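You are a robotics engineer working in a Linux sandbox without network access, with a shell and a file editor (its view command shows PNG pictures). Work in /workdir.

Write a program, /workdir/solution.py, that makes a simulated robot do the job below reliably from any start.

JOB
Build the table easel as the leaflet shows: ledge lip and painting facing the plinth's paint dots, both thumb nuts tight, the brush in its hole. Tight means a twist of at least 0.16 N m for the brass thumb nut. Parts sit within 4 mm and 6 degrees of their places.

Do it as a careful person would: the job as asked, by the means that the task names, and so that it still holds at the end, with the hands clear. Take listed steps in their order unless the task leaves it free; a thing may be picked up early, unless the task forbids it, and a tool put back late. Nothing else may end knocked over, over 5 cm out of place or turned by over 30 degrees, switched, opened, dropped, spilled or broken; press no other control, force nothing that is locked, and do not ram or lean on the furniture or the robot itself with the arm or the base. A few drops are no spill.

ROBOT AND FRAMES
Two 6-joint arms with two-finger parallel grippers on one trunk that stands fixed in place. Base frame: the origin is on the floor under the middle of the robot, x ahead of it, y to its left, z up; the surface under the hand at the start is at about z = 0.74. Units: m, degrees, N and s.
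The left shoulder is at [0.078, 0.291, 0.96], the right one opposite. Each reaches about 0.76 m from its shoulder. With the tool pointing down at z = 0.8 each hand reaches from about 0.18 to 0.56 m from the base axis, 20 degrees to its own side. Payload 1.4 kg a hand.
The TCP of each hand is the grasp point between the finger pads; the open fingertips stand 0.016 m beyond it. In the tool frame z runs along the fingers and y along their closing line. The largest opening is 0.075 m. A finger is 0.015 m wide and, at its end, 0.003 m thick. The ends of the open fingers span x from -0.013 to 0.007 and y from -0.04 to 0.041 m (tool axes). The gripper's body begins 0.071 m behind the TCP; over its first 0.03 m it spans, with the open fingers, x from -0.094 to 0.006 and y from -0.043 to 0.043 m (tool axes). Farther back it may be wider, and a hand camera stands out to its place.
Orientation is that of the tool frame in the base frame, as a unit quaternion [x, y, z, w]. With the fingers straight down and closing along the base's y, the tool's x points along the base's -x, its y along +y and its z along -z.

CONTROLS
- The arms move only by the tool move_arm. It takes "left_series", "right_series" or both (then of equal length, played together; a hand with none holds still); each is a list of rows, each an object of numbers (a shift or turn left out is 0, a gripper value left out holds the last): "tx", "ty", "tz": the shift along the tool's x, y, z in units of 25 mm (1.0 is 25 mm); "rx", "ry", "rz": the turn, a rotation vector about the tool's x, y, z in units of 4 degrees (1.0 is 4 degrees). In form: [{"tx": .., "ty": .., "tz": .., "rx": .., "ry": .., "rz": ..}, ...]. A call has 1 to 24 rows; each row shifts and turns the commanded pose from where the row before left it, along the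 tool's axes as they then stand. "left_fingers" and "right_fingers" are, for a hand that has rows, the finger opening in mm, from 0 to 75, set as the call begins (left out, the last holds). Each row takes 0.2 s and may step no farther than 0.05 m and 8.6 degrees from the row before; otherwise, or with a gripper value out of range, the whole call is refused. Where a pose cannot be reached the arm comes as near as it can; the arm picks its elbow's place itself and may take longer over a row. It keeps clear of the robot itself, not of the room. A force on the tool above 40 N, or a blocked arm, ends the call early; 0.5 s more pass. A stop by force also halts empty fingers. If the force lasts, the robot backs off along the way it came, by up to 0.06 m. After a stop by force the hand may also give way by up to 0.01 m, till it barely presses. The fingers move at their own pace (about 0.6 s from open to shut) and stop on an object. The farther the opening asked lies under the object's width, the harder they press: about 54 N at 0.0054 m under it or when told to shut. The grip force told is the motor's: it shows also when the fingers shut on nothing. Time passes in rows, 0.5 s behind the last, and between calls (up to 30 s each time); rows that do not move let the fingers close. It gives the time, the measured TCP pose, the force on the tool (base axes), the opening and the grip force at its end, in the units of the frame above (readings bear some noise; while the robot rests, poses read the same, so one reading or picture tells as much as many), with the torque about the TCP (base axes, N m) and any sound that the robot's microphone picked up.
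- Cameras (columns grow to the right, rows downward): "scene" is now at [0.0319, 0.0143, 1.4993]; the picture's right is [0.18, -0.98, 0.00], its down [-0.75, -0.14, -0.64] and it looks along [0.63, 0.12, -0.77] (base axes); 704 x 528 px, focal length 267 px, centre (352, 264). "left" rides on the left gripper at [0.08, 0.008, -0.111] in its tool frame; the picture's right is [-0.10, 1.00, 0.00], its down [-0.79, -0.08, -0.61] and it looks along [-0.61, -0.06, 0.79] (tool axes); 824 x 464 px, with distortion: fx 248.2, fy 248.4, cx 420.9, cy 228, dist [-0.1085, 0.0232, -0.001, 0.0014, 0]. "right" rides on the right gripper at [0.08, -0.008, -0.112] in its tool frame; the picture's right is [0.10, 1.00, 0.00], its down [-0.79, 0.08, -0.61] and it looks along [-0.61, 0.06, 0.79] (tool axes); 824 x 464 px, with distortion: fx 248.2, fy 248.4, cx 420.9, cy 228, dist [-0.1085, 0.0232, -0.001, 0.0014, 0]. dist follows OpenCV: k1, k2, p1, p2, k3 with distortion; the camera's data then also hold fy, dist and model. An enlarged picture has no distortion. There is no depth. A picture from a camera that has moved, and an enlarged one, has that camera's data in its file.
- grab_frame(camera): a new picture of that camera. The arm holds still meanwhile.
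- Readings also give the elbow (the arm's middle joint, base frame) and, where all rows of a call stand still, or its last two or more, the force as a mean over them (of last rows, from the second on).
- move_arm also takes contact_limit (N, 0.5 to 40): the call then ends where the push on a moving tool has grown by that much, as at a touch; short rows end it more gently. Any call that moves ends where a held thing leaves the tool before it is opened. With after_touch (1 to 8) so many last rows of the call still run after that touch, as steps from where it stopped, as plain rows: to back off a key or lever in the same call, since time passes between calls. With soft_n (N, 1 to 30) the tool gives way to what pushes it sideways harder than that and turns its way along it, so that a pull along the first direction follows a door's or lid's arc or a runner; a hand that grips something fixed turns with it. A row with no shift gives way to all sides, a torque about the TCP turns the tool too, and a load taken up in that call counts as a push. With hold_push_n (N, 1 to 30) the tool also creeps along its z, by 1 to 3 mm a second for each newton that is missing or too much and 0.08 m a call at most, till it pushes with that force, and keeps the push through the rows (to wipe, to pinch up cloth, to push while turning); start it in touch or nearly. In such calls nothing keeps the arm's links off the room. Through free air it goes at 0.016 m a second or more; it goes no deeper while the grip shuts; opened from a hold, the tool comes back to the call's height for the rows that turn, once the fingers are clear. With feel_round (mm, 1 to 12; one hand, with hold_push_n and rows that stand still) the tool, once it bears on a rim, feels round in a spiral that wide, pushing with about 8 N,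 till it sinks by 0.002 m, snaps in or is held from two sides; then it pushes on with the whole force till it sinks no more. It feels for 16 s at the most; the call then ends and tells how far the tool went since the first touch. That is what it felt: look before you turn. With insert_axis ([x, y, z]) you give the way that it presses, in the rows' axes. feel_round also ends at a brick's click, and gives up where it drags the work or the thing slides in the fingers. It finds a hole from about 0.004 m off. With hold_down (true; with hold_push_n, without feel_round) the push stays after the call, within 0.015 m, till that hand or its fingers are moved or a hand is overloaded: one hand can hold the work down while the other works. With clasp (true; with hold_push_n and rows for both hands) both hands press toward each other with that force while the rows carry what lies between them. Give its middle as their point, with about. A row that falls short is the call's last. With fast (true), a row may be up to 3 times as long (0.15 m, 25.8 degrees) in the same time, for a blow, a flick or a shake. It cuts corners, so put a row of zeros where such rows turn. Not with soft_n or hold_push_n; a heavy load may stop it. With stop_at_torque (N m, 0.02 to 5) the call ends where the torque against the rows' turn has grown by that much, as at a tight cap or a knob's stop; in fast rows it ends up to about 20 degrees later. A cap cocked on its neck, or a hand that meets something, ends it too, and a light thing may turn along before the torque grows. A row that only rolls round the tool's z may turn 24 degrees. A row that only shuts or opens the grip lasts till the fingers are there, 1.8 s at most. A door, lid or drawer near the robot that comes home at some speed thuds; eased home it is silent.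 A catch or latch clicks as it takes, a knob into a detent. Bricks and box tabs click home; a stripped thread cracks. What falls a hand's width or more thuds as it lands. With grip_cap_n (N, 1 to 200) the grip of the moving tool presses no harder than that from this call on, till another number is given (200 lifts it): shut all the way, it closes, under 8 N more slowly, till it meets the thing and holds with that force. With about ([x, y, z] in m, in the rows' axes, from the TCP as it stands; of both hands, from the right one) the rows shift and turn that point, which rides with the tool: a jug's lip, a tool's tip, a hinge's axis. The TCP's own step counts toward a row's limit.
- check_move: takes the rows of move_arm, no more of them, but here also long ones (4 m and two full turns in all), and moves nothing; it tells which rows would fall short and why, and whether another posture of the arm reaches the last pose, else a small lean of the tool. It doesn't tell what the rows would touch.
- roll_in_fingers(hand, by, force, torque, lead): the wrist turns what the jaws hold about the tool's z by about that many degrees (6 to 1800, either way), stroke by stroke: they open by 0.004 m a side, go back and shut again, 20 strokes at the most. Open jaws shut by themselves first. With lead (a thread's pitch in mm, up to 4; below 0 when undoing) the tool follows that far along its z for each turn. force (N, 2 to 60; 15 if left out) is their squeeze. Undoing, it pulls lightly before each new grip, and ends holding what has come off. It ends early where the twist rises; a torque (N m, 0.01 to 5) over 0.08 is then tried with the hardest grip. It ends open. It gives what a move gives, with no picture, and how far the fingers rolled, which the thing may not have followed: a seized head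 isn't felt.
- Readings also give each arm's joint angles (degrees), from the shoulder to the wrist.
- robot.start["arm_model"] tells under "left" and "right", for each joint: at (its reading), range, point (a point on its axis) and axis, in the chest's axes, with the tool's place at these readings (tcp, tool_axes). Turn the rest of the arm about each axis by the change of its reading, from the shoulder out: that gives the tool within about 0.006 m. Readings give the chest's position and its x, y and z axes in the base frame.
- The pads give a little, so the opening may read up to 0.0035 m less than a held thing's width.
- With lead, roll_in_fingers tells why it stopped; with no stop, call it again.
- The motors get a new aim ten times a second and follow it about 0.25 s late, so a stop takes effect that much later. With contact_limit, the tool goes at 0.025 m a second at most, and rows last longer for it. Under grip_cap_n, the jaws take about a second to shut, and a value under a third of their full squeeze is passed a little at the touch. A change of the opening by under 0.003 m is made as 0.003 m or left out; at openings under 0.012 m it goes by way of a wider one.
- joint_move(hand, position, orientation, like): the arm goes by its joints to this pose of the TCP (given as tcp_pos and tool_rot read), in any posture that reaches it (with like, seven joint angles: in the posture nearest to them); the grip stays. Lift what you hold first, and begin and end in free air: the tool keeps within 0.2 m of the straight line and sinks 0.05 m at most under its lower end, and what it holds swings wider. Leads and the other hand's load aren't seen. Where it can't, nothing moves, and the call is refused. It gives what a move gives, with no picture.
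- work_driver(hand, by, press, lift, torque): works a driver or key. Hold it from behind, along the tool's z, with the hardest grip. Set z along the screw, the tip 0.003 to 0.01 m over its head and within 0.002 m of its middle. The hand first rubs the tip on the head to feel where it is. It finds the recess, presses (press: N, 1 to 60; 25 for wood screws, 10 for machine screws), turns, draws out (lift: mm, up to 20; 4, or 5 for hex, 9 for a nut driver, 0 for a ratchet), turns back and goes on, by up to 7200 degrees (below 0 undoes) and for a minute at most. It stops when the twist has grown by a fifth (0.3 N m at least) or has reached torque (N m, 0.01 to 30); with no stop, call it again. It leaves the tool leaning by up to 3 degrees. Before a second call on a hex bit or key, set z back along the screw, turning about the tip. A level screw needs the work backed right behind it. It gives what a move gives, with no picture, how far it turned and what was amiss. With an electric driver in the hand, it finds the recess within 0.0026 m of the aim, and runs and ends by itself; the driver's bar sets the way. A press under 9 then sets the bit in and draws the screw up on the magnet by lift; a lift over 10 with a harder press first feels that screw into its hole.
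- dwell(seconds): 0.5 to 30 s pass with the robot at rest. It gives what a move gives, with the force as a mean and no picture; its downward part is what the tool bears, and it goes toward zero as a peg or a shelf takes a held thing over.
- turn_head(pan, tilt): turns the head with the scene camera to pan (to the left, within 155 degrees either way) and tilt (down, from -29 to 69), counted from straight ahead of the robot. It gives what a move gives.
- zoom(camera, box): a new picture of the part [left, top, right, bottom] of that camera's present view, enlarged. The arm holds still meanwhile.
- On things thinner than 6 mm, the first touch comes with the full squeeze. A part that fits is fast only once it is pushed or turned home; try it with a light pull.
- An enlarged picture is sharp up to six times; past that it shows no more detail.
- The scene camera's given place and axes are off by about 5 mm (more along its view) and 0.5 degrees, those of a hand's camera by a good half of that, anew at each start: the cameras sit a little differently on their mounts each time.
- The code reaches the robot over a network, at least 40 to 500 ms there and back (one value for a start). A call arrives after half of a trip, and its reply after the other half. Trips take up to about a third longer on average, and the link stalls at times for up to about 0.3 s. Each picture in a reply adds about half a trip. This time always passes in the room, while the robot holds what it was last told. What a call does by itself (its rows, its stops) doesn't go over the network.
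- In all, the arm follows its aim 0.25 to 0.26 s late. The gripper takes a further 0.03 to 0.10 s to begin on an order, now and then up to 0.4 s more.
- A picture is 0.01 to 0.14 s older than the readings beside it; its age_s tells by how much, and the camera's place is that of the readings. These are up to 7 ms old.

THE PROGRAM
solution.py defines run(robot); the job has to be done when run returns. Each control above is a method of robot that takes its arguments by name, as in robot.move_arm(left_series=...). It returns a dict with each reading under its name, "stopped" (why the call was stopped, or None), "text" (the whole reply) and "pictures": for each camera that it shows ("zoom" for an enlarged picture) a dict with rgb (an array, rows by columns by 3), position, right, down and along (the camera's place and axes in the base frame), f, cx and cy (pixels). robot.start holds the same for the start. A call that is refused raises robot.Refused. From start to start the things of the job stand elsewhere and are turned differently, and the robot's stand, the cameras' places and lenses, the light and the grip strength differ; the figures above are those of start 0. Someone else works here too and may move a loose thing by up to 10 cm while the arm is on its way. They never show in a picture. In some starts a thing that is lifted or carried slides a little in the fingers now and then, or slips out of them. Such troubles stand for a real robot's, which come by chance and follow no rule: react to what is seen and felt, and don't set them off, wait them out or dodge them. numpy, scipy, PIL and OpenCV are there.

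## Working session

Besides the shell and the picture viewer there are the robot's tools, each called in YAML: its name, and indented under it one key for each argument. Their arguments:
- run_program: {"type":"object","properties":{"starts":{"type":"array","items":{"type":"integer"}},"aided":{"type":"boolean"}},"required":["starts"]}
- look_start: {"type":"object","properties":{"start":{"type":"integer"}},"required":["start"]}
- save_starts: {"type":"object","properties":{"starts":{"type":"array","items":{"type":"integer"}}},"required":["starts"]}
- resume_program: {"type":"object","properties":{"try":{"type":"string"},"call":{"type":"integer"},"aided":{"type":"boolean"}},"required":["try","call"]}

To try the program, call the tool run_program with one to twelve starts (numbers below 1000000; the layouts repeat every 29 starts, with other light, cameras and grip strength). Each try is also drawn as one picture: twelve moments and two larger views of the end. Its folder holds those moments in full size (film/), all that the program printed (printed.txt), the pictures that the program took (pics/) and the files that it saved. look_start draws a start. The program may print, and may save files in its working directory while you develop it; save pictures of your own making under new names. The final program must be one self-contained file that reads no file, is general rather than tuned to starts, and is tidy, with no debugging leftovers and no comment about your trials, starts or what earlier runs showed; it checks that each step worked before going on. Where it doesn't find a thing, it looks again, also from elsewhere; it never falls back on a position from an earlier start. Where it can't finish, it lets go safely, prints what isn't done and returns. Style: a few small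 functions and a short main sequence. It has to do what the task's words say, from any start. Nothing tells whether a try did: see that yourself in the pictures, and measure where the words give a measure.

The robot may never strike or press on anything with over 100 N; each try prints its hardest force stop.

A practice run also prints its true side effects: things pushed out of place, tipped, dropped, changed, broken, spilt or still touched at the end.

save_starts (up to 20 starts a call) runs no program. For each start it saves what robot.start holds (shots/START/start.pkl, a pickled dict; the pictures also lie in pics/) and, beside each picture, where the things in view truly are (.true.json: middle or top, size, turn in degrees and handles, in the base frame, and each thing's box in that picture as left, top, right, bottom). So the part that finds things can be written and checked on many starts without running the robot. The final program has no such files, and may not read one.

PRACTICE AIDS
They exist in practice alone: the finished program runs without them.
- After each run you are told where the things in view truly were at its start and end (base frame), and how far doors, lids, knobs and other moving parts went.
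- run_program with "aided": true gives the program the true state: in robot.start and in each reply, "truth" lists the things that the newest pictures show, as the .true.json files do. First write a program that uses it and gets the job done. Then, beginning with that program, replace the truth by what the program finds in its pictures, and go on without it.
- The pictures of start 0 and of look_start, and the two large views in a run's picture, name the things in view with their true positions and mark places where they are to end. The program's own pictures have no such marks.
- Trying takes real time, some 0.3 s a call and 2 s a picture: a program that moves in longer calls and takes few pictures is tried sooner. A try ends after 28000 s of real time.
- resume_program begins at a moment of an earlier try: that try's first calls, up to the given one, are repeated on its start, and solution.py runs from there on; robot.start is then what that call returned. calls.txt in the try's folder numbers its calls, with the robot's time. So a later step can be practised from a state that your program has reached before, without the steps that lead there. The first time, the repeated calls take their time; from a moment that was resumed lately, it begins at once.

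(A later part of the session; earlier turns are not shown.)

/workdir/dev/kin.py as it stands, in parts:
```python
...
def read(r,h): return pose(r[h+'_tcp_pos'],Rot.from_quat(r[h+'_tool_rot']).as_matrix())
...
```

```bash
cd /workdir && cat dev/tidy.sh && sh dev/tidy.sh; diff dev/solution_053.py solution.py; python -m pyflakes solution.py 2>&1 | head; python -c "import ast;ast.parse(open('/workdir/solution.py').read())"; wc -l solution.py
```

```text
#!/bin/bash
cd /workdir/src; cat [a-y]_*.py > ../solution.py; python3 -m py_compile ../solution.py && wc -l ../solution.py
1970 ../solution.py
991a992
> SHORT_SLIDE = 78  # a part that slides no farther than this lands softly
994c995
<             'ledge': Fitting(MIDDLE, 32, 162, {'upright': 136}, 78, 1), 'canvas': Fitting(MIDDLE, 82, 12, {'ledge': 8}, 0, 1),
---
>             'ledge': Fitting(MIDDLE, 32, 162, {'upright': 136}, 110, 1), 'canvas': Fitting(MIDDLE, 82, 12, {'ledge': 8}, 0, 1),
1081c1082
<     cost = np.where(lowest <= fitting.slide, cost + lowest / 25, np.inf)
---
>     cost = np.where(lowest <= fitting.slide, cost + lowest / 25 + 3 * (lowest > SHORT_SLIDE), np.inf)
1348c1349,1350
<         if cost > REGRASP and self.choose(thing)[0] + REGRASP < cost:
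---
>         regrasp = REGRASP + 3 * max(np.max(counts) for counts in thing.tried.values())
>         if cost > regrasp and self.choose(thing)[0] + regrasp < cost:
python3.13: No module named pyflakes
1970 solution.py
```

```bash
cd /workdir && grep -n "tried" solution.py; sed -n 1325,1375p solution.py
```

```text
505:        self.fallen, self.tried = False, {'left': 0, 'right': 0}  # tried: how often a hand has used each grasp
1334:            costs += 3 * np.maximum(thing.tried[arm.name] - 1, 0)
1349:        regrasp = REGRASP + 3 * max(np.max(counts) for counts in thing.tried.values())
1356:        thing.tried[arm.name] += norm((grasps.taken - grasps.taken[grasp])[:, :3, :3], axis=(1, 2)) < 0.7
    return Shape(12).solid(box((low[0], high[0]), (low[1], high[1]), (3, 60)))


class Handler(Bench):
    def choose(self, thing, seat=None, T=None, coming=()):
        """The cost, arm and grasp that are best for taking the thing from where it lies, or from T, to a seat."""
        plans, fixed = [], self.bodies(thing, *self.arms)
        for arm in self.arms:
            costs = pick_costs(arm, thing.kind, thing.pose() if T is None else T, fixed + list(coming))
            costs += 3 * np.maximum(thing.tried[arm.name] - 1, 0)
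            usable = np.flatnonzero(np.isfinite(costs))
            if seat is None:
                costs += GRASPS[thing.kind].undercut
            elif len(usable):
                held = GRASPS[thing.kind].held[usable]
                costs[usable] += place_costs(arm, thing.kind, self.plinth.pose() @ seat, held, fixed)[0]
            plans.append((costs.min(), arm, costs.argmin()))
        return min(plans, key=lambda plan: plan[0])

    def pick(self, thing, seat=None, doubting=True):
        """Takes the thing up, if possible in a way that suits the seat. Gives the arm that holds it."""
        if thing.kind in ON_EDGE and lean(thing.pose()) > 45:
            self.tip_over(thing)
        cost, arm, grasp = self.choose(thing, seat)
        regrasp = REGRASP + 3 * max(np.max(counts) for counts in thing.tried.values())
        if cost > regrasp and self.choose(thing)[0] + regrasp < cost:
            cost, arm, grasp = self.choose(thing)
        if np.isinf(cost):
            self.make_room(thing)
            return self.pick(thing, seat)
        grasps = GRASPS[thing.kind]
        thing.tried[arm.name] += norm((grasps.taken - grasps.taken[grasp])[:, :3, :3], axis=(1, 2)) < 0.7
        self.park(self.other(arm))
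        arm.fingers(grasps.opening)
        self.go(arm, arm.joints(backed_off(thing.pose() @ grasps.taken[grasp])))
        planned = thing.pose()
        thing.loosen(2 * NUDGED)
        for distance in (20, 0):
            view = self.look(arm.camera, thing)
            score = self.observe(thing, view)
            moved = abs(untwist(inv(planned) @ thing.pose())).max() > 12
            if doubting and (moved or score < 0.72 and self.reconsider(thing, view, max(score + 0.08, 0.66))):
                return self.pick(thing, seat, False)
            if not score:
                thing.lose()
                self.locate(thing)
                raise Trouble(f'the {thing.kind} was not where it had been')
            tool = backed_off(thing.pose() @ grasps.taken[grasp], distance)
            arm.line(tool, 8)
        arm.settle(tool, 2, [1, 1, 1])
        arm.fingers(0, 10.0 if grasps.skew[grasp] else 200.0)
```

run_program:
  starts: [348,352,353,357,359,361,366,370,371,373,375,381]

```text
start 348: the program ran to its end; ended at 1358 s after 783 calls; force stops 0; side effects: none; picture: runs/054_start348/film.png
truly, at the start (base frame, m): easel upright middle [0.368, -0.175, 0.764], turned -134.0 degrees; square spacer middle [0.298, 0.166, 0.752], turned 79.0 degrees; easel upright middle [0.428, -0.177, 0.764], turned -134.0 degrees; square spacer middle [0.48, -0.169, 0.76], turned -75.0 degrees; easel ledge middle [0.352, 0.435, 0.766], turned -90.0 degrees; painted canvas middle [0.579, 0.435, 0.798], turned -90.0 degrees; grooved clamp bar middle [0.433, 0.435, 0.764], turned -90.0 degrees; top rail middle [0.503, 0.435, 0.761], turned -90.0 degrees; chubby brush middle [0.566, -0.239, 0.815], turned -92.0 degrees; brass thumb nut middle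 [0.337, 0.046, 0.747], turned -134.0 degrees; brass thumb nut middle [0.602, -0.174, 0.755], turned -7.0 degrees; easel plinth middle [0.475, 0.145, 0.753], turned -90.0 degrees; ledge board middle [0.448, 0.435, 0.751], turned -90.0 degrees; upright board middle [0.448, -0.175, 0.755], turned -92.0 degrees
truly, at the end (base frame, m): easel upright middle [0.373, 0.232, 0.849], turned 89.0 degrees; easel upright middle [0.373, 0.062, 0.849], turned -2.0 degrees; easel ledge middle [0.362, 0.147, 0.8], turned -90.0 degrees; painted canvas middle [0.373, 0.146, 0.848], turned -89.0 degrees; grooved clamp bar middle [0.373, 0.147, 0.901], turned 90.0 degrees; top rail middle [0.374, 0.147, 0.931], turned 90.0 degrees; chubby brush middle [0.304, 0.061, 0.813], turned 47.0 degrees; brass thumb nut middle [0.373, 0.232, 0.943], turned -103.0 degrees; brass thumb nut middle [0.373, 0.061, 0.943], turned -126.0 degrees; ledge board middle [0.444, 0.443, 0.751], turned -95.0 degrees; upright board middle [0.448, -0.175, 0.755], turned -92.0 degrees
A nut is tightened to 0.34 N m.
A nut is tightened to 0.36 N m.
The easel is built.

start 352: the program ran to its end; ended at 1513 s after 807 calls; force stops 0; side effects: none; picture: runs/054_start352/film.png
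truly, at the start (base frame, m): easel upright middle [0.325, -0.158, 0.764], turned -44.0 degrees; square spacer middle [0.231, 0.125, 0.752], turned 46.0 degrees; easel upright middle [0.385, -0.158, 0.764], turned -44.0 degrees; square spacer middle [0.455, -0.175, 0.76], turned -90.0 degrees; easel ledge middle [0.302, 0.449, 0.766], turned -95.0 degrees; painted canvas middle [0.528, 0.431, 0.798], turned -95.0 degrees; grooved clamp bar middle [0.383, 0.443, 0.764], turned -95.0 degrees; top rail middle [0.453, 0.437, 0.761], turned -95.0 degrees; chubby brush middle [0.525, -0.215, 0.815], turned -90.0 degrees; brass thumb nut middle [0.267, -0.161, 0.755], turned -115.0 degrees; brass thumb nut middle [0.623, -0.21, 0.747], turned 130.0 degrees; easel plinth middle [0.425, 0.145, 0.753], turned -90.0 degrees; upright board middle [0.405, -0.155, 0.755], turned -90.0 degrees; ledge board middle [0.398, 0.441, 0.751], turned -95.0 degrees
truly, at the end (base frame, m): easel upright middle [0.456, 0.188, 0.849], turned -21.0 degrees; square spacer middle [0.457, 0.187, 0.778], turned 68.0 degrees; easel upright middle [0.394, 0.029, 0.849], turned -21.0 degrees; square spacer middle [0.394, 0.03, 0.778], turned -22.0 degrees; easel ledge middle [0.385, -0.338, 0.75], turned 180.0 degrees; painted canvas middle [0.528, 0.431, 0.798], turned -95.0 degrees; grooved clamp bar middle [0.383, 0.443, 0.764], turned -95.0 degrees; top rail middle [0.453, 0.437, 0.761], turned -95.0 degrees; chubby brush middle [0.525, -0.215, 0.815], turned -90.0 degrees; brass thumb nut middle [0.267, -0.161, 0.755], turned -115.0 degrees; brass thumb nut middle [0.623, -0.21, 0.747], turned 130.0 degrees; ledge board middle [0.398, 0.441, 0.751], turned -95.0 degrees; upright board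 middle [0.405, -0.155, 0.755], turned -90.0 degrees
Setback: the left arm stopped: the left forearm leant on something, up to 12 N.
Setback: no grasp brings the ledge to its seat.
Setback: no grasp brings the ledge to its seat.
Setback: no grasp brings the ledge to its seat.
Setback: no grasp brings the ledge to its seat.
Setback: no grasp brings the ledge to its seat.
Setback: no grasp brings the ledge to its seat.
Setback: no grasp brings the ledge to its seat.
Stopped: no grasp brings the ledge to its seat. Not done: ledge, canvas, clamp bar, top rail, first nut, second nut, brush, moving the hands away

start 353: the program ran to its end; ended at 1574 s after 877 calls; force stops 0; side effects: none; picture: runs/054_start353/film.png
truly, at the start (base frame, m): easel upright middle [0.375, -0.308, 0.764], turned -87.0 degrees; square spacer middle [0.642, -0.445, 0.752], turned 92.0 degrees; easel upright middle [0.435, -0.308, 0.764], turned -87.0 degrees; square spacer middle [0.482, -0.314, 0.76], turned 15.0 degrees; easel ledge middle [0.35, 0.313, 0.766], turned -95.0 degrees; painted canvas middle [0.576, 0.295, 0.798], turned -95.0 degrees; grooved clamp bar middle [0.431, 0.306, 0.764], turned -95.0 degrees; top rail middle [0.501, 0.301, 0.761], turned -95.0 degrees; chubby brush middle [0.575, -0.365, 0.815], turned -90.0 degrees; brass thumb nut middle [0.623, 0.13, 0.747], turned -95.0 degrees; brass thumb nut middle [0.674, -0.279, 0.747], turned 156.0 degrees; ledge board middle [0.446, 0.305, 0.751], turned -95.0 degrees; upright board middle [0.455, -0.305, 0.755], turned -90.0 degrees
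truly, at the end (base frame, m): easel upright middle [0.391, 0.081, 0.849], turned -1.0 degrees; square spacer middle [0.391, 0.081, 0.778], turned 91.0 degrees; easel upright middle [0.393, -0.089, 0.849], turned -1.0 degrees; square spacer middle [0.393, -0.089, 0.778], turned -179.0 degrees; easel ledge middle [0.381, -0.004, 0.8], turned -90.0 degrees; painted canvas middle [0.392, -0.004, 0.848], turned -90.0 degrees; grooved clamp bar middle [0.392, -0.004, 0.901], turned 90.0 degrees; top rail middle [0.393, -0.005, 0.931], turned 91.0 degrees; chubby brush middle [0.323, -0.09, 0.813], turned -15.0 degrees; brass thumb nut middle [0.391, 0.081, 0.943], turned 87.0 degrees; brass thumb nut middle [0.393, -0.089, 0.943], turned -8.0 degrees; upright board middle [0.455, -0.305, 0.755], turned -90.0 degrees
A nut is tightened to 0.34 N m.
Setback: the nut was out of reach.
Setback: the right arm stopped: stopped in row 6 (right hand): the held thing left the tool; the commanded pose is now the measured one.
A nut is tightened to 0.31 N m.
The easel is built.

start 357: the program ran to its end; ended at 1464 s after 766 calls; force stops 0; side effects: none; picture: runs/054_start357/film.png
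truly, at the start (base frame, m): easel upright middle [0.275, -0.158, 0.764], turned -87.0 degrees; square spacer middle [0.409, 0.001, 0.752], turned -2.0 degrees; easel upright middle [0.335, -0.158, 0.764], turned -87.0 degrees; square spacer middle [0.381, -0.183, 0.76], turned -169.0 degrees; easel ledge middle [0.254, 0.429, 0.766], turned -88.0 degrees; painted canvas middle [0.481, 0.437, 0.798], turned -88.0 degrees; grooved clamp bar middle [0.335, 0.431, 0.764], turned -88.0 degrees; top rail middle [0.405, 0.434, 0.761], turned -88.0 degrees; chubby brush middle [0.475, -0.215, 0.815], turned -90.0 degrees; brass thumb nut middle [0.644, -0.085, 0.747], turned -77.0 degrees; brass thumb nut middle [0.551, -0.198, 0.747], turned -165.0 degrees; upright board middle [0.355, -0.155, 0.755], turned -90.0 degrees; easel plinth middle [0.375, 0.145, 0.753], turned -90.0 degrees; ledge board middle [0.35, 0.432, 0.751], turned -88.0 degrees; easel leaflet middle [0.688, 0.195, 0.873], turned -91.0 degrees
truly, at the end (base frame, m): easel upright middle [0.4, 0.23, 0.849], turned -2.0 degrees; square spacer middle [0.4, 0.23, 0.778], turned -180.0 degrees; easel upright middle [0.4, 0.06, 0.849], turned -1.0 degrees; easel ledge middle [0.389, 0.145, 0.8], turned -90.0 degrees; painted canvas middle [0.401, 0.144, 0.848], turned -90.0 degrees; grooved clamp bar middle [0.4, 0.145, 0.901], turned 90.0 degrees; top rail middle [0.399, 0.144, 0.931], turned 90.0 degrees; chubby brush middle [0.33, 0.06, 0.813], turned -18.0 degrees; brass thumb nut middle [0.4, 0.23, 0.943], turned 176.0 degrees; brass thumb nut middle [0.4, 0.06, 0.943], turned 89.0 degrees; ledge board middle [0.35, 0.432, 0.751], turned -88.0 degrees; upright board middle [0.355, -0.155,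 0.755], turned -90.0 degrees
A nut is tightened to 0.35 N m.
A nut is tightened to 0.35 N m.
The easel is built.

start 359: the program ran to its end; ended at 1317 s after 754 calls; force stops 0; side effects: none; picture: runs/054_start359/film.png
truly, at the start (base frame, m): easel upright middle [0.275, -0.108, 0.764], turned -89.0 degrees; square spacer middle [0.367, 0.046, 0.752], turned -20.0 degrees; easel upright middle [0.335, -0.108, 0.764], turned -89.0 degrees; square spacer middle [0.405, -0.125, 0.76], turned -90.0 degrees; easel ledge middle [0.259, 0.495, 0.766], turned -90.0 degrees; painted canvas middle [0.486, 0.495, 0.798], turned -90.0 degrees; grooved clamp bar middle [0.33, 0.534, 0.764], turned 86.0 degrees; top rail middle [0.41, 0.495, 0.761], turned -90.0 degrees; chubby brush middle [0.475, -0.165, 0.815], turned -90.0 degrees; brass thumb nut middle [0.63, -0.062, 0.747], turned -105.0 degrees; brass thumb nut middle [0.557, -0.13, 0.747], turned -151.0 degrees; easel plinth middle [0.375, 0.195, 0.753], turned -90.0 degrees; easel leaflet middle [0.644, 0.253, 0.873], turned -89.0 degrees; ledge board middle [0.355, 0.495, 0.751], turned -90.0 degrees; upright board middle [0.355, -0.105, 0.755], turned -90.0 degrees
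truly, at the end (base frame, m): easel upright middle [0.4, 0.28, 0.849], turned -1.0 degrees; square spacer middle [0.4, 0.28, 0.778], turned 180.0 degrees; easel upright middle [0.4, 0.11, 0.849], turned -2.0 degrees; square spacer middle [0.4, 0.11, 0.778], turned 0.0 degrees; easel ledge middle [0.389, 0.195, 0.8], turned -90.0 degrees; painted canvas middle [0.4, 0.194, 0.848], turned -90.0 degrees; grooved clamp bar middle [0.4, 0.195, 0.901], turned -90.0 degrees; top rail middle [0.4, 0.194, 0.931], turned -90.0 degrees; chubby brush middle [0.33, 0.11, 0.813], turned 71.0 degrees; brass thumb nut middle [0.4, 0.11, 0.943], turned 60.0 degrees; brass thumb nut middle [0.4, 0.28, 0.943], turned 108.0 degrees; ledge board middle [0.355, 0.495, 0.751], turned -90.0 degrees
A nut is tightened to 0.34 N m.
Setback: the right arm stopped: stopped in row 6 (right hand): the held thing left the tool; the commanded pose is now the measured one.
A nut is tightened to 0.33 N m.
The easel is built.

start 361: the program ran to its end; ended at 1354 s after 755 calls; force stops 0; side effects: none; picture: runs/054_start361/film.png
truly, at the start (base frame, m): easel upright middle [0.425, -0.258, 0.764], turned -128.0 degrees; square spacer middle [0.547, -0.116, 0.758], turned -101.0 degrees; easel upright middle [0.485, -0.258, 0.764], turned -128.0 degrees; square spacer middle [0.537, -0.292, 0.76], turned -161.0 degrees; easel ledge middle [0.398, 0.353, 0.766], turned -94.0 degrees; painted canvas middle [0.625, 0.336, 0.798], turned -94.0 degrees; grooved clamp bar middle [0.482, 0.331, 0.764], turned 76.0 degrees; top rail middle [0.549, 0.342, 0.761], turned -94.0 degrees; chubby brush middle [0.625, -0.315, 0.815], turned -90.0 degrees; brass thumb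 nut middle [0.662, -0.144, 0.755], turned -52.0 degrees; brass thumb nut middle [0.642, -0.225, 0.755], turned 158.0 degrees; ledge board middle [0.494, 0.346, 0.751], turned -94.0 degrees; upright board middle [0.505, -0.255, 0.755], turned -90.0 degrees
truly, at the end (base frame, m): easel upright middle [0.381, -0.04, 0.849], turned -2.0 degrees; square spacer middle [0.38, -0.04, 0.778], turned 179.0 degrees; easel upright middle [0.382, 0.13, 0.849], turned -2.0 degrees; square spacer middle [0.383, 0.13, 0.778], turned 179.0 degrees; easel ledge middle [0.37, 0.045, 0.8], turned -91.0 degrees; painted canvas middle [0.381, 0.045, 0.848], turned -91.0 degrees; grooved clamp bar middle [0.381, 0.045, 0.901], turned -91.0 degrees; top rail middle [0.381, 0.045, 0.931], turned 90.0 degrees; chubby brush middle [0.31, -0.04, 0.813], turned 40.0 degrees; brass thumb nut middle [0.382, 0.13, 0.943], turned -129.0 degrees; brass thumb nut middle [0.381, -0.039, 0.943], turned 9.0 degrees; upright board middle [0.505, -0.255, 0.755], turned -90.0 degrees
A nut is tightened to 0.34 N m.
A nut is tightened to 0.43 N m.
The easel is built.

start 366: the program ran to its end; ended at 824 s after 385 calls; force stops 0; side effects: none; picture: runs/054_start366/film.png
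truly, at the start (base frame, m): easel upright middle [0.275, -0.208, 0.764], turned -93.0 degrees; square spacer middle [0.348, -0.062, 0.756], turned -112.0 degrees; easel upright middle [0.335, -0.214, 0.764], turned -93.0 degrees; square spacer middle [0.387, -0.213, 0.76], turned 9.0 degrees; easel ledge middle [0.258, 0.384, 0.766], turned 98.0 degrees; painted canvas middle [0.486, 0.395, 0.798], turned -90.0 degrees; grooved clamp bar middle [0.34, 0.395, 0.764], turned -90.0 degrees; top rail middle [0.41, 0.395, 0.761], turned -90.0 degrees; chubby brush middle [0.469, -0.284, 0.815], turned -95.0 degrees; brass thumb nut middle [0.218, -0.022, 0.747], turned 80.0 degrees; brass thumb nut middle [0.573, -0.213, 0.747], turned 56.0 degrees; easel plinth middle [0.375, 0.095, 0.753], turned -90.0 degrees; upright board middle [0.355, -0.213, 0.755], turned -95.0 degrees; ledge board middle [0.355, 0.395, 0.751], turned -90.0 degrees; easel leaflet middle [0.694, 0.101, 0.873], turned -94.0 degrees
truly, at the end (base frame, m): easel upright middle [0.31, 0.561, 0.751], turned -105.0 degrees; square spacer middle [0.401, 0.18, 0.778], turned -180.0 degrees; easel upright middle [0.4, 0.18, 0.849], turned 0.0 degrees; square spacer middle [0.237, 0.581, 0.755], turned 74.0 degrees; easel ledge middle [0.258, 0.384, 0.766], turned 98.0 degrees; painted canvas middle [0.486, 0.395, 0.798], turned -90.0 degrees; grooved clamp bar middle [0.34, 0.395, 0.764], turned -90.0 degrees; top rail middle [0.41, 0.395, 0.761], turned -90.0 degrees; chubby brush middle [0.469, -0.284, 0.815], turned -95.0 degrees; brass thumb nut middle [0.218, -0.022, 0.747], turned 80.0 degrees; brass thumb nut middle [0.573, -0.213, 0.747], turned 56.0 degrees; ledge board middle [0.355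, 0.395, 0.751], turned -90.0 degrees; upright board middle [0.355, -0.213, 0.755], turned -95.0 degrees
Setback: the spacer binds.
Setback: the spacer was not where it had been.
Setback: the spacer was not where it had been.
Setback: the spacer was not where it had been.
Setback: the spacer was out of reach.
Setback: the spacer was not where it had been.
Setback: the spacer was not where it had been.
Stopped: the spacer was not where it had been. Not done: second spacer, ledge, canvas, clamp bar, top rail, first nut, second nut, brush, moving the hands away

start 370: the program ran to its end; ended at 1335 s after 755 calls; force stops 0; side effects: none; picture: runs/054_start370/film.png
truly, at the start (base frame, m): easel upright middle [0.275, -0.208, 0.764], turned -64.0 degrees; square spacer middle [0.455, -0.22, 0.76], turned -20.0 degrees; easel upright middle [0.335, -0.208, 0.764], turned -64.0 degrees; square spacer middle [0.376, -0.196, 0.76], turned -26.0 degrees; easel ledge middle [0.252, 0.385, 0.766], turned -94.0 degrees; painted canvas middle [0.478, 0.369, 0.798], turned -94.0 degrees; grooved clamp bar middle [0.323, 0.435, 0.764], turned 87.0 degrees; top rail middle [0.403, 0.374, 0.761], turned -94.0 degrees; chubby brush middle [0.475, -0.265, 0.815], turned -90.0 degrees; brass thumb nut middle [0.224, -0.138, 0.755], turned 162.0 degrees; brass thumb nut middle [0.562, -0.221, 0.747], turned -45.0 degrees; easel plinth middle [0.375, 0.095, 0.753], turned -90.0 degrees; ledge board middle [0.348, 0.378, 0.751], turned -94.0 degrees; upright board middle [0.355, -0.205, 0.755], turned -90.0 degrees; easel leaflet middle [0.677, 0.095, 0.873], turned -103.0 degrees
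truly, at the end (base frame, m): easel upright middle [0.4, 0.18, 0.849], turned -1.0 degrees; easel upright middle [0.4, 0.01, 0.849], turned -2.0 degrees; easel ledge middle [0.389, 0.095, 0.8], turned -90.0 degrees; painted canvas middle [0.4, 0.095, 0.848], turned -90.0 degrees; grooved clamp bar middle [0.4, 0.095, 0.901], turned -90.0 degrees; top rail middle [0.4, 0.095, 0.931], turned 90.0 degrees; chubby brush middle [0.33, 0.01, 0.813], turned 18.0 degrees; brass thumb nut middle [0.4, 0.18, 0.943], turned 68.0 degrees; brass thumb nut middle [0.4, 0.01, 0.943], turned -172.0 degrees; ledge board middle [0.348, 0.378, 0.751], turned -94.0 degrees; upright board middle [0.359, -0.205, 0.755], turned -90.0 degrees
A nut is tightened to 0.32 N m.
Setback: the right arm stopped: stopped in row 8 (right hand): the held thing left the tool; the commanded pose is now the measured one.
A nut is tightened to 0.32 N m.
The easel is built.

start 371: the program ran to its end; ended at 1477 s after 774 calls; force stops 0; side effects: none; picture: runs/054_start371/film.png
truly, at the start (base frame, m): easel upright middle [0.375, -0.208, 0.764], turned -91.0 degrees; square spacer middle [0.514, -0.277, 0.76], turned -124.0 degrees; easel upright middle [0.435, -0.208, 0.764], turned -91.0 degrees; square spacer middle [0.482, -0.163, 0.76], turned -126.0 degrees; easel ledge middle [0.35, 0.401, 0.766], turned -96.0 degrees; painted canvas middle [0.576, 0.377, 0.798], turned -96.0 degrees; grooved clamp bar middle [0.431, 0.393, 0.764], turned -96.0 degrees; top rail middle [0.501, 0.385, 0.761], turned -96.0 degrees; chubby brush middle [0.575, -0.265, 0.815], turned -90.0 degrees; brass thumb nut middle [0.763, -0.311, 0.747], turned 177.0 degrees; brass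 thumb nut middle [0.663, -0.221, 0.747], turned -64.0 degrees; easel plinth middle [0.475, 0.095, 0.753], turned -90.0 degrees; ledge board middle [0.446, 0.391, 0.751], turned -96.0 degrees; upright board middle [0.455, -0.205, 0.755], turned -90.0 degrees
truly, at the end (base frame, m): easel upright middle [0.364, 0.182, 0.849], turned -2.0 degrees; easel upright middle [0.363, 0.012, 0.849], turned -2.0 degrees; easel ledge middle [0.353, 0.097, 0.8], turned -91.0 degrees; painted canvas middle [0.364, 0.098, 0.848], turned -90.0 degrees; grooved clamp bar middle [0.364, 0.097, 0.901], turned 89.0 degrees; top rail middle [0.364, 0.098, 0.931], turned 90.0 degrees; chubby brush middle [0.292, 0.012, 0.813], turned 45.0 degrees; brass thumb nut middle [0.364, 0.182, 0.943], turned 111.0 degrees; brass thumb nut middle [0.363, 0.012, 0.943], turned -169.0 degrees; ledge board middle [0.446, 0.392, 0.751], turned -96.0 degrees; upright board middle [0.455, -0.205, 0.755], turned -90.0 degrees
A nut is tightened to 0.31 N m.
Setback: the nut was out of reach.
Setback: the nut was out of reach.
A nut is tightened to 0.32 N m.
The easel is built.

start 373: the program ran to its end; ended at 1640 s after 869 calls; force stops 0; side effects: none; picture: runs/054_start373/film.png
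truly, at the start (base frame, m): easel upright middle [0.375, -0.208, 0.764], turned -89.0 degrees; square spacer middle [0.307, -0.034, 0.752], turned -152.0 degrees; easel upright middle [0.435, -0.208, 0.764], turned -89.0 degrees; square spacer middle [0.505, -0.225, 0.76], turned -90.0 degrees; easel ledge middle [0.352, 0.471, 0.766], turned -97.0 degrees; painted canvas middle [0.575, 0.414, 0.798], turned -89.0 degrees; grooved clamp bar middle [0.429, 0.412, 0.764], turned -89.0 degrees; top rail middle [0.499, 0.413, 0.761], turned -89.0 degrees; chubby brush middle [0.575, -0.265, 0.815], turned -90.0 degrees; brass thumb nut middle [0.307, 0.044, 0.747], turned -170.0 degrees; brass thumb nut middle [0.642, -0.172, 0.747], turned 89.0 degrees; easel plinth middle [0.475, 0.095, 0.753], turned -90.0 degrees; upright board middle [0.455, -0.205, 0.755], turned -90.0 degrees; ledge board middle [0.444, 0.413, 0.751], turned -89.0 degrees
truly, at the end (base frame, m): easel upright middle [0.378, 0.18, 0.849], turned -1.0 degrees; easel upright middle [0.38, 0.011, 0.849], turned -1.0 degrees; easel ledge middle [0.368, 0.095, 0.8], turned -90.0 degrees; painted canvas middle [0.38, 0.095, 0.848], turned -90.0 degrees; grooved clamp bar middle [0.379, 0.096, 0.901], turned 91.0 degrees; top rail middle [0.378, 0.095, 0.931], turned -89.0 degrees; chubby brush middle [0.31, 0.01, 0.813], turned -60.0 degrees; brass thumb nut middle [0.378, 0.18, 0.943], turned -173.0 degrees; brass thumb nut middle [0.38, 0.011, 0.943], turned -30.0 degrees; ledge board middle [0.444, 0.413, 0.751], turned -89.0 degrees; upright board middle [0.455, -0.205, 0.755], turned -90.0 degrees
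A nut is tightened to 0.35 N m.
Setback: the nut was not where it had been.
Setback: the nut was out of reach.
Setback: the nut was out of reach.
Setback: the nut was not found.
Setback: the nut was out of reach.
A nut is tightened to 0.36 N m.
The easel is built.

start 375: the program ran to its end; ended at 1556 s after 762 calls; force stops 0; side effects: none; picture: runs/054_start375/film.png
truly, at the start (base frame, m): easel upright middle [0.285, -0.27, 0.764], turned -90.0 degrees; square spacer middle [0.208, 0.08, 0.752], turned 71.0 degrees; easel upright middle [0.345, -0.268, 0.764], turned -90.0 degrees; square spacer middle [0.398, -0.281, 0.76], turned -175.0 degrees; easel ledge middle [0.258, 0.389, 0.766], turned -82.0 degrees; painted canvas middle [0.485, 0.365, 0.798], turned -86.0 degrees; grooved clamp bar middle [0.34, 0.355, 0.764], turned -86.0 degrees; top rail middle [0.41, 0.36, 0.761], turned -86.0 degrees; chubby brush middle [0.486, -0.321, 0.815], turned -89.0 degrees; brass thumb nut middle [0.233, -0.145, 0.755], turned 164.0 degrees; brass thumb nut middle [0.507, -0.283, 0.755], turned -94.0 degrees; upright board middle [0.365, -0.264, 0.755], turned -89.0 degrees; ledge board middle [0.355, 0.356, 0.751], turned -86.0 degrees; easel plinth middle [0.375, 0.045, 0.753], turned -90.0 degrees; easel leaflet middle [0.669, 0.046, 0.873], turned -92.0 degrees
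truly, at the end (base frame, m): easel upright middle [0.4, 0.13, 0.849], turned -2.0 degrees; square spacer middle [0.4, 0.13, 0.778], turned -180.0 degrees; easel upright middle [0.401, -0.04, 0.849], turned -1.0 degrees; easel ledge middle [0.389, 0.045, 0.8], turned -90.0 degrees; painted canvas middle [0.4, 0.045, 0.848], turned -90.0 degrees; grooved clamp bar middle [0.401, 0.045, 0.901], turned 90.0 degrees; top rail middle [0.4, 0.046, 0.931], turned -89.0 degrees; chubby brush middle [0.331, -0.04, 0.813], turned 16.0 degrees; brass thumb nut middle [0.4, 0.13, 0.943], turned -131.0 degrees; brass thumb nut middle [0.401, -0.04, 0.943], turned -173.0 degrees; upright board middle [0.364, -0.264, 0.755], turned -89.0 degrees; ledge board middle [0.355, 0.356, 0.751], turned -86.0 degrees
Setback: the left arm stopped: the left forearm leant on something, up to 10 N.
A nut is tightened to 0.33 N m.
A nut is tightened to 0.31 N m.
The easel is built.

start 381: the program ran to its end; ended at 1443 s after 797 calls; force stops 0; side effects: none; picture: runs/054_start381/film.png
truly, at the start (base frame, m): easel upright middle [0.325, -0.158, 0.764], turned -44.0 degrees; square spacer middle [0.231, 0.125, 0.752], turned 46.0 degrees; easel upright middle [0.385, -0.158, 0.764], turned -44.0 degrees; square spacer middle [0.455, -0.175, 0.76], turned -90.0 degrees; easel ledge middle [0.302, 0.449, 0.766], turned -95.0 degrees; painted canvas middle [0.528, 0.431, 0.798], turned -95.0 degrees; grooved clamp bar middle [0.383, 0.443, 0.764], turned -95.0 degrees; top rail middle [0.453, 0.437, 0.761], turned -95.0 degrees; chubby brush middle [0.525, -0.215, 0.815], turned -90.0 degrees; brass thumb nut middle [0.267, -0.161, 0.755], turned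 -115.0 degrees; brass thumb nut middle [0.623, -0.21, 0.747], turned 130.0 degrees; easel plinth middle [0.425, 0.145, 0.753], turned -90.0 degrees; upright board middle [0.405, -0.155, 0.755], turned -90.0 degrees; ledge board middle [0.398, 0.441, 0.751], turned -95.0 degrees
truly, at the end (base frame, m): easel upright middle [0.394, 0.06, 0.849], turned -1.0 degrees; square spacer middle [0.394, 0.06, 0.778], turned -179.0 degrees; easel upright middle [0.392, 0.231, 0.849], turned 0.0 degrees; easel ledge middle [0.382, 0.145, 0.8], turned -89.0 degrees; painted canvas middle [0.393, 0.146, 0.848], turned -89.0 degrees; grooved clamp bar middle [0.394, 0.145, 0.901], turned 91.0 degrees; top rail middle [0.394, 0.146, 0.931], turned 91.0 degrees; chubby brush middle [0.325, 0.059, 0.813], turned 41.0 degrees; brass thumb nut middle [0.392, 0.231, 0.943], turned -178.0 degrees; brass thumb nut middle [0.394, 0.06, 0.943], turned -116.0 degrees; ledge board middle [0.398, 0.441, 0.751], turned -95.0 degrees; upright board middle [0.405, -0.155, 0.755], turned -90.0 degrees
A nut is tightened to 0.32 N m.
A nut is tightened to 0.31 N m.
The easel is built.
```

```bash
cd /workdir; cp solution.py dev/solution_054.py; cp -r src dev/src_054; cat runs/054_start352/printed.txt | head -30; ls runs/054_start352; grep -n "leant" runs/054_start352/calls.txt | head; wc -l runs/054_start352/calls.txt
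```

```text
Setback: the left arm stopped: the left forearm leant on something, up to 12 N.
Setback: no grasp brings the ledge to its seat.
Setback: no grasp brings the ledge to its seat.
Setback: no grasp brings the ledge to its seat.
Setback: no grasp brings the ledge to its seat.
Setback: no grasp brings the ledge to its seat.
Setback: no grasp brings the ledge to its seat.
Setback: no grasp brings the ledge to its seat.
Stopped: no grasp brings the ledge to its seat. Not done: ledge, canvas, clamp bar, top rail, first nut, second nut, brush, moving the hands away
calls.txt
film
film.png
pics
printed.txt
solution.py
807 runs/054_start352/calls.txt
```

View /workdir/runs/054_start352/film.png

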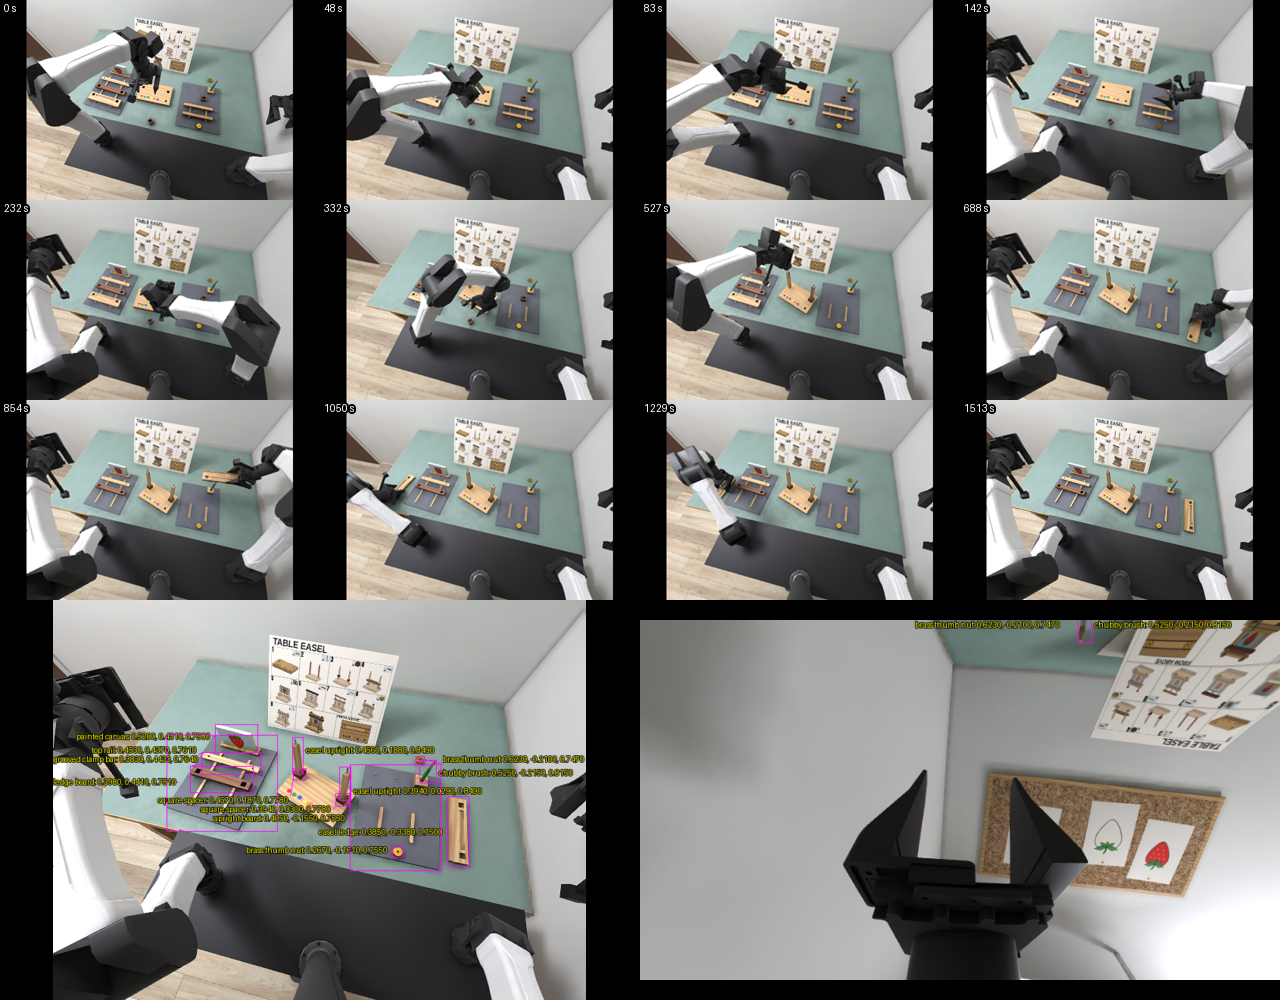

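View /workdir/runs/054_start366/film.png

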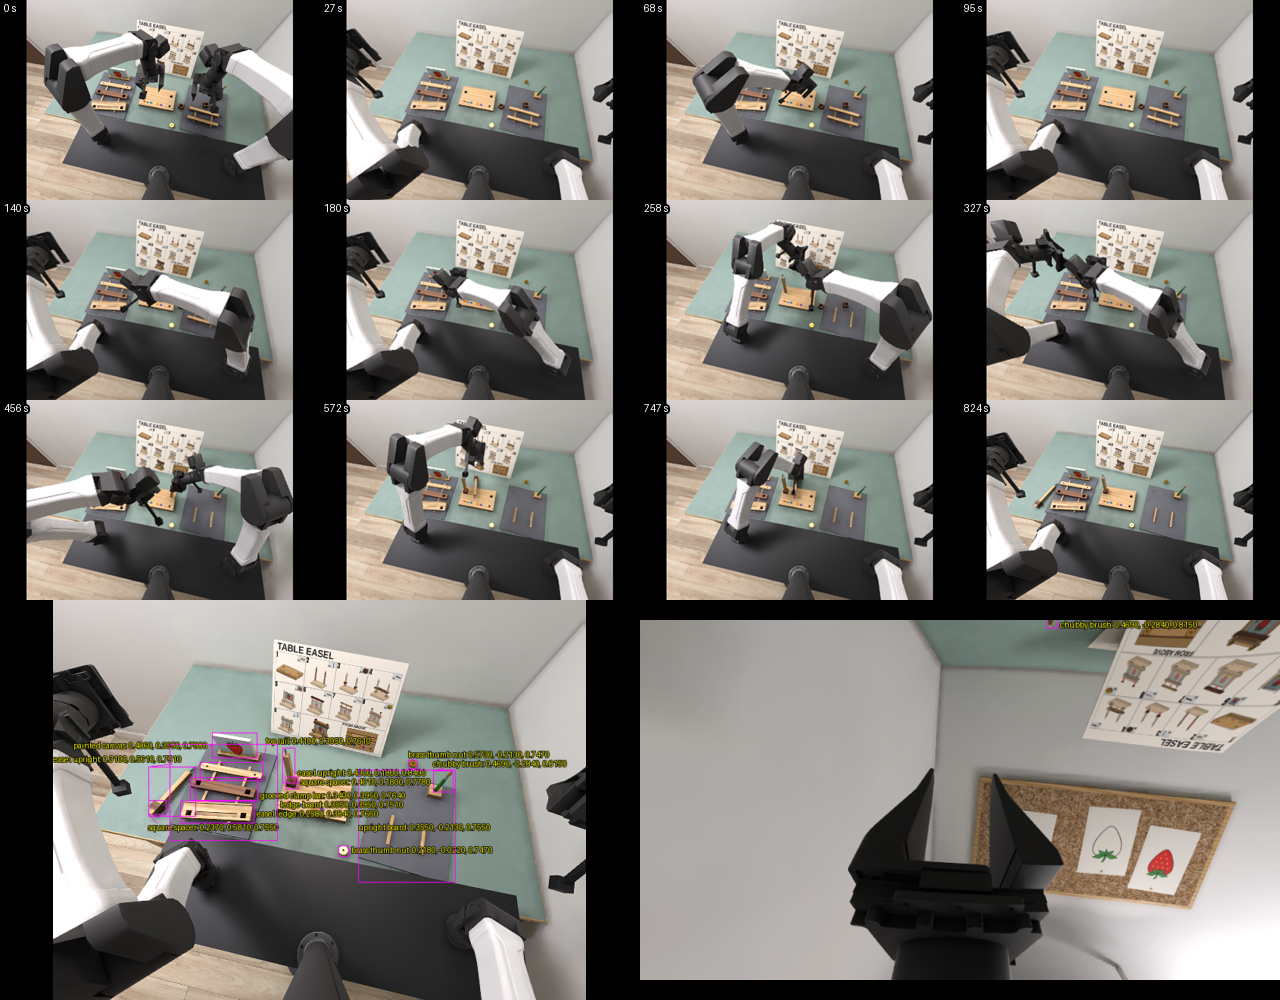

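```bash
cd /workdir; cmp solution.py runs/054_start348/solution.py && echo same_as_tested; grep -nE "open\(|pickle|truth|\.save\(|imwrite|aided|TODO|debug|trial" solution.py; grep -n "^import\|^from" solution.py; grep -n "print(" solution.py; tail -45 solution.py
```

```text
same_as_tested
6:import contextlib
7:import functools
8:import itertools
10:import cv2
11:import numpy as np
12:from numpy.linalg import inv, norm
13:from scipy.spatial import ConvexHull
14:from scipy.spatial.transform import Rotation
1926:        print(f'A nut is tightened to {min(readings[-2:]) - np.median(readings):.2f} N m.')
1941:                print(f'Setback: {trouble}.')
1965:            print(f'Stopped: {trouble}. Not done:', ', '.join(step[0] for step in steps[number:]))
1970:    print('The easel is built.')
        print(f'A nut is tightened to {min(readings[-2:]) - np.median(readings):.2f} N m.')

    def fasten(self, count):
        """Puts the next nut on its stud and tightens it."""
        self.fit('nut', count)
        self.tighten(next(t for t in self.parts if t.kind == 'nut' and t.seat is not None and t not in self.fast))
        self.fast = [t for t in self.parts if t.kind == 'nut' and t.seat is not None]

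    def attempt(self, step, *arguments, tries=7):
        for again in range(tries):
            try:
                if again:
                    self.recover()
                return step(*arguments)
            except (Trouble, self.robot.Refused) as trouble:
                print(f'Setback: {trouble}.')
                problem = trouble
        raise Trouble(problem)

    def clear_away(self):
        self.park(*self.arms)


def run(robot):
    job = Builder(robot)
    steps = [('finding the parts', job.survey),
             ('calibrating the left arm', job.calibrate, job.arms[0]),
             ('calibrating the right arm', job.calibrate, job.arms[1]),
             ('finding hidden parts', job.find_rest), ('drawing the plinth near', job.draw_plinth),
             ('first upright', job.fit, 'upright'), ('second upright', job.fit, 'upright', 2),
             ('first spacer', job.fit, 'spacer'), ('second spacer', job.fit, 'spacer', 2),
             ('ledge', job.fit, 'ledge'), ('canvas', job.fit, 'canvas'),
             ('clamp bar', job.fit, 'clamp bar'), ('top rail', job.fit, 'rail'),
             ('first nut', job.fasten, 1), ('second nut', job.fasten, 2),
             ('brush', job.fit, 'brush'), ('moving the hands away', job.clear_away)]
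    for number, (name, *step) in enumerate(steps):
        try:
            job.attempt(*step)
        except Trouble as trouble:
            print(f'Stopped: {trouble}. Not done:', ', '.join(step[0] for step in steps[number:]))
            with contextlib.suppress(Trouble):
                job.attempt(job.recover, tries=2)
                job.attempt(job.clear_away, tries=2)
            return
    print('The easel is built.')
```

View /workdir/runs/054_start381/film.png

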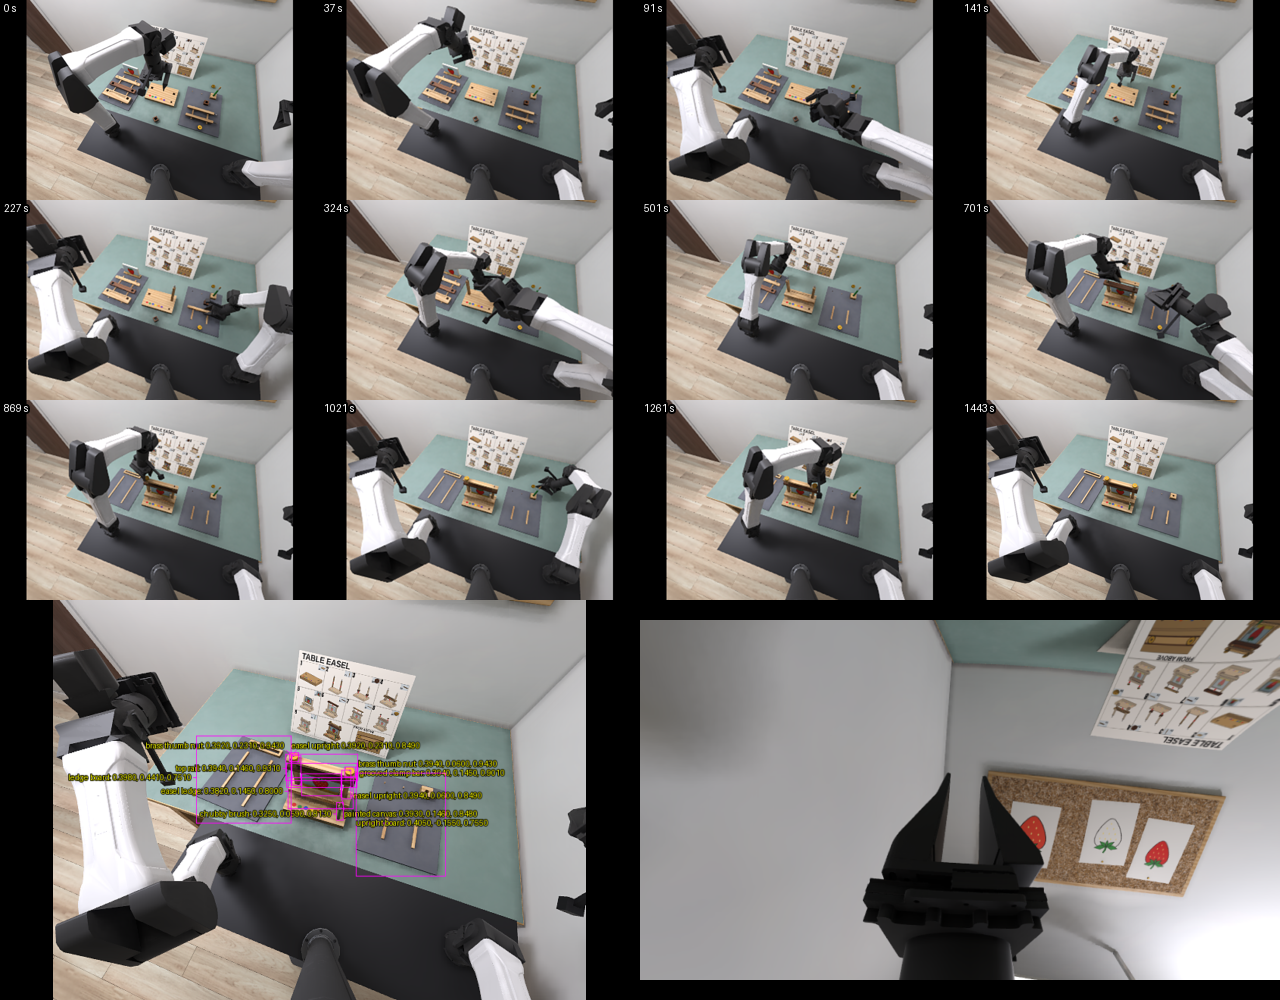

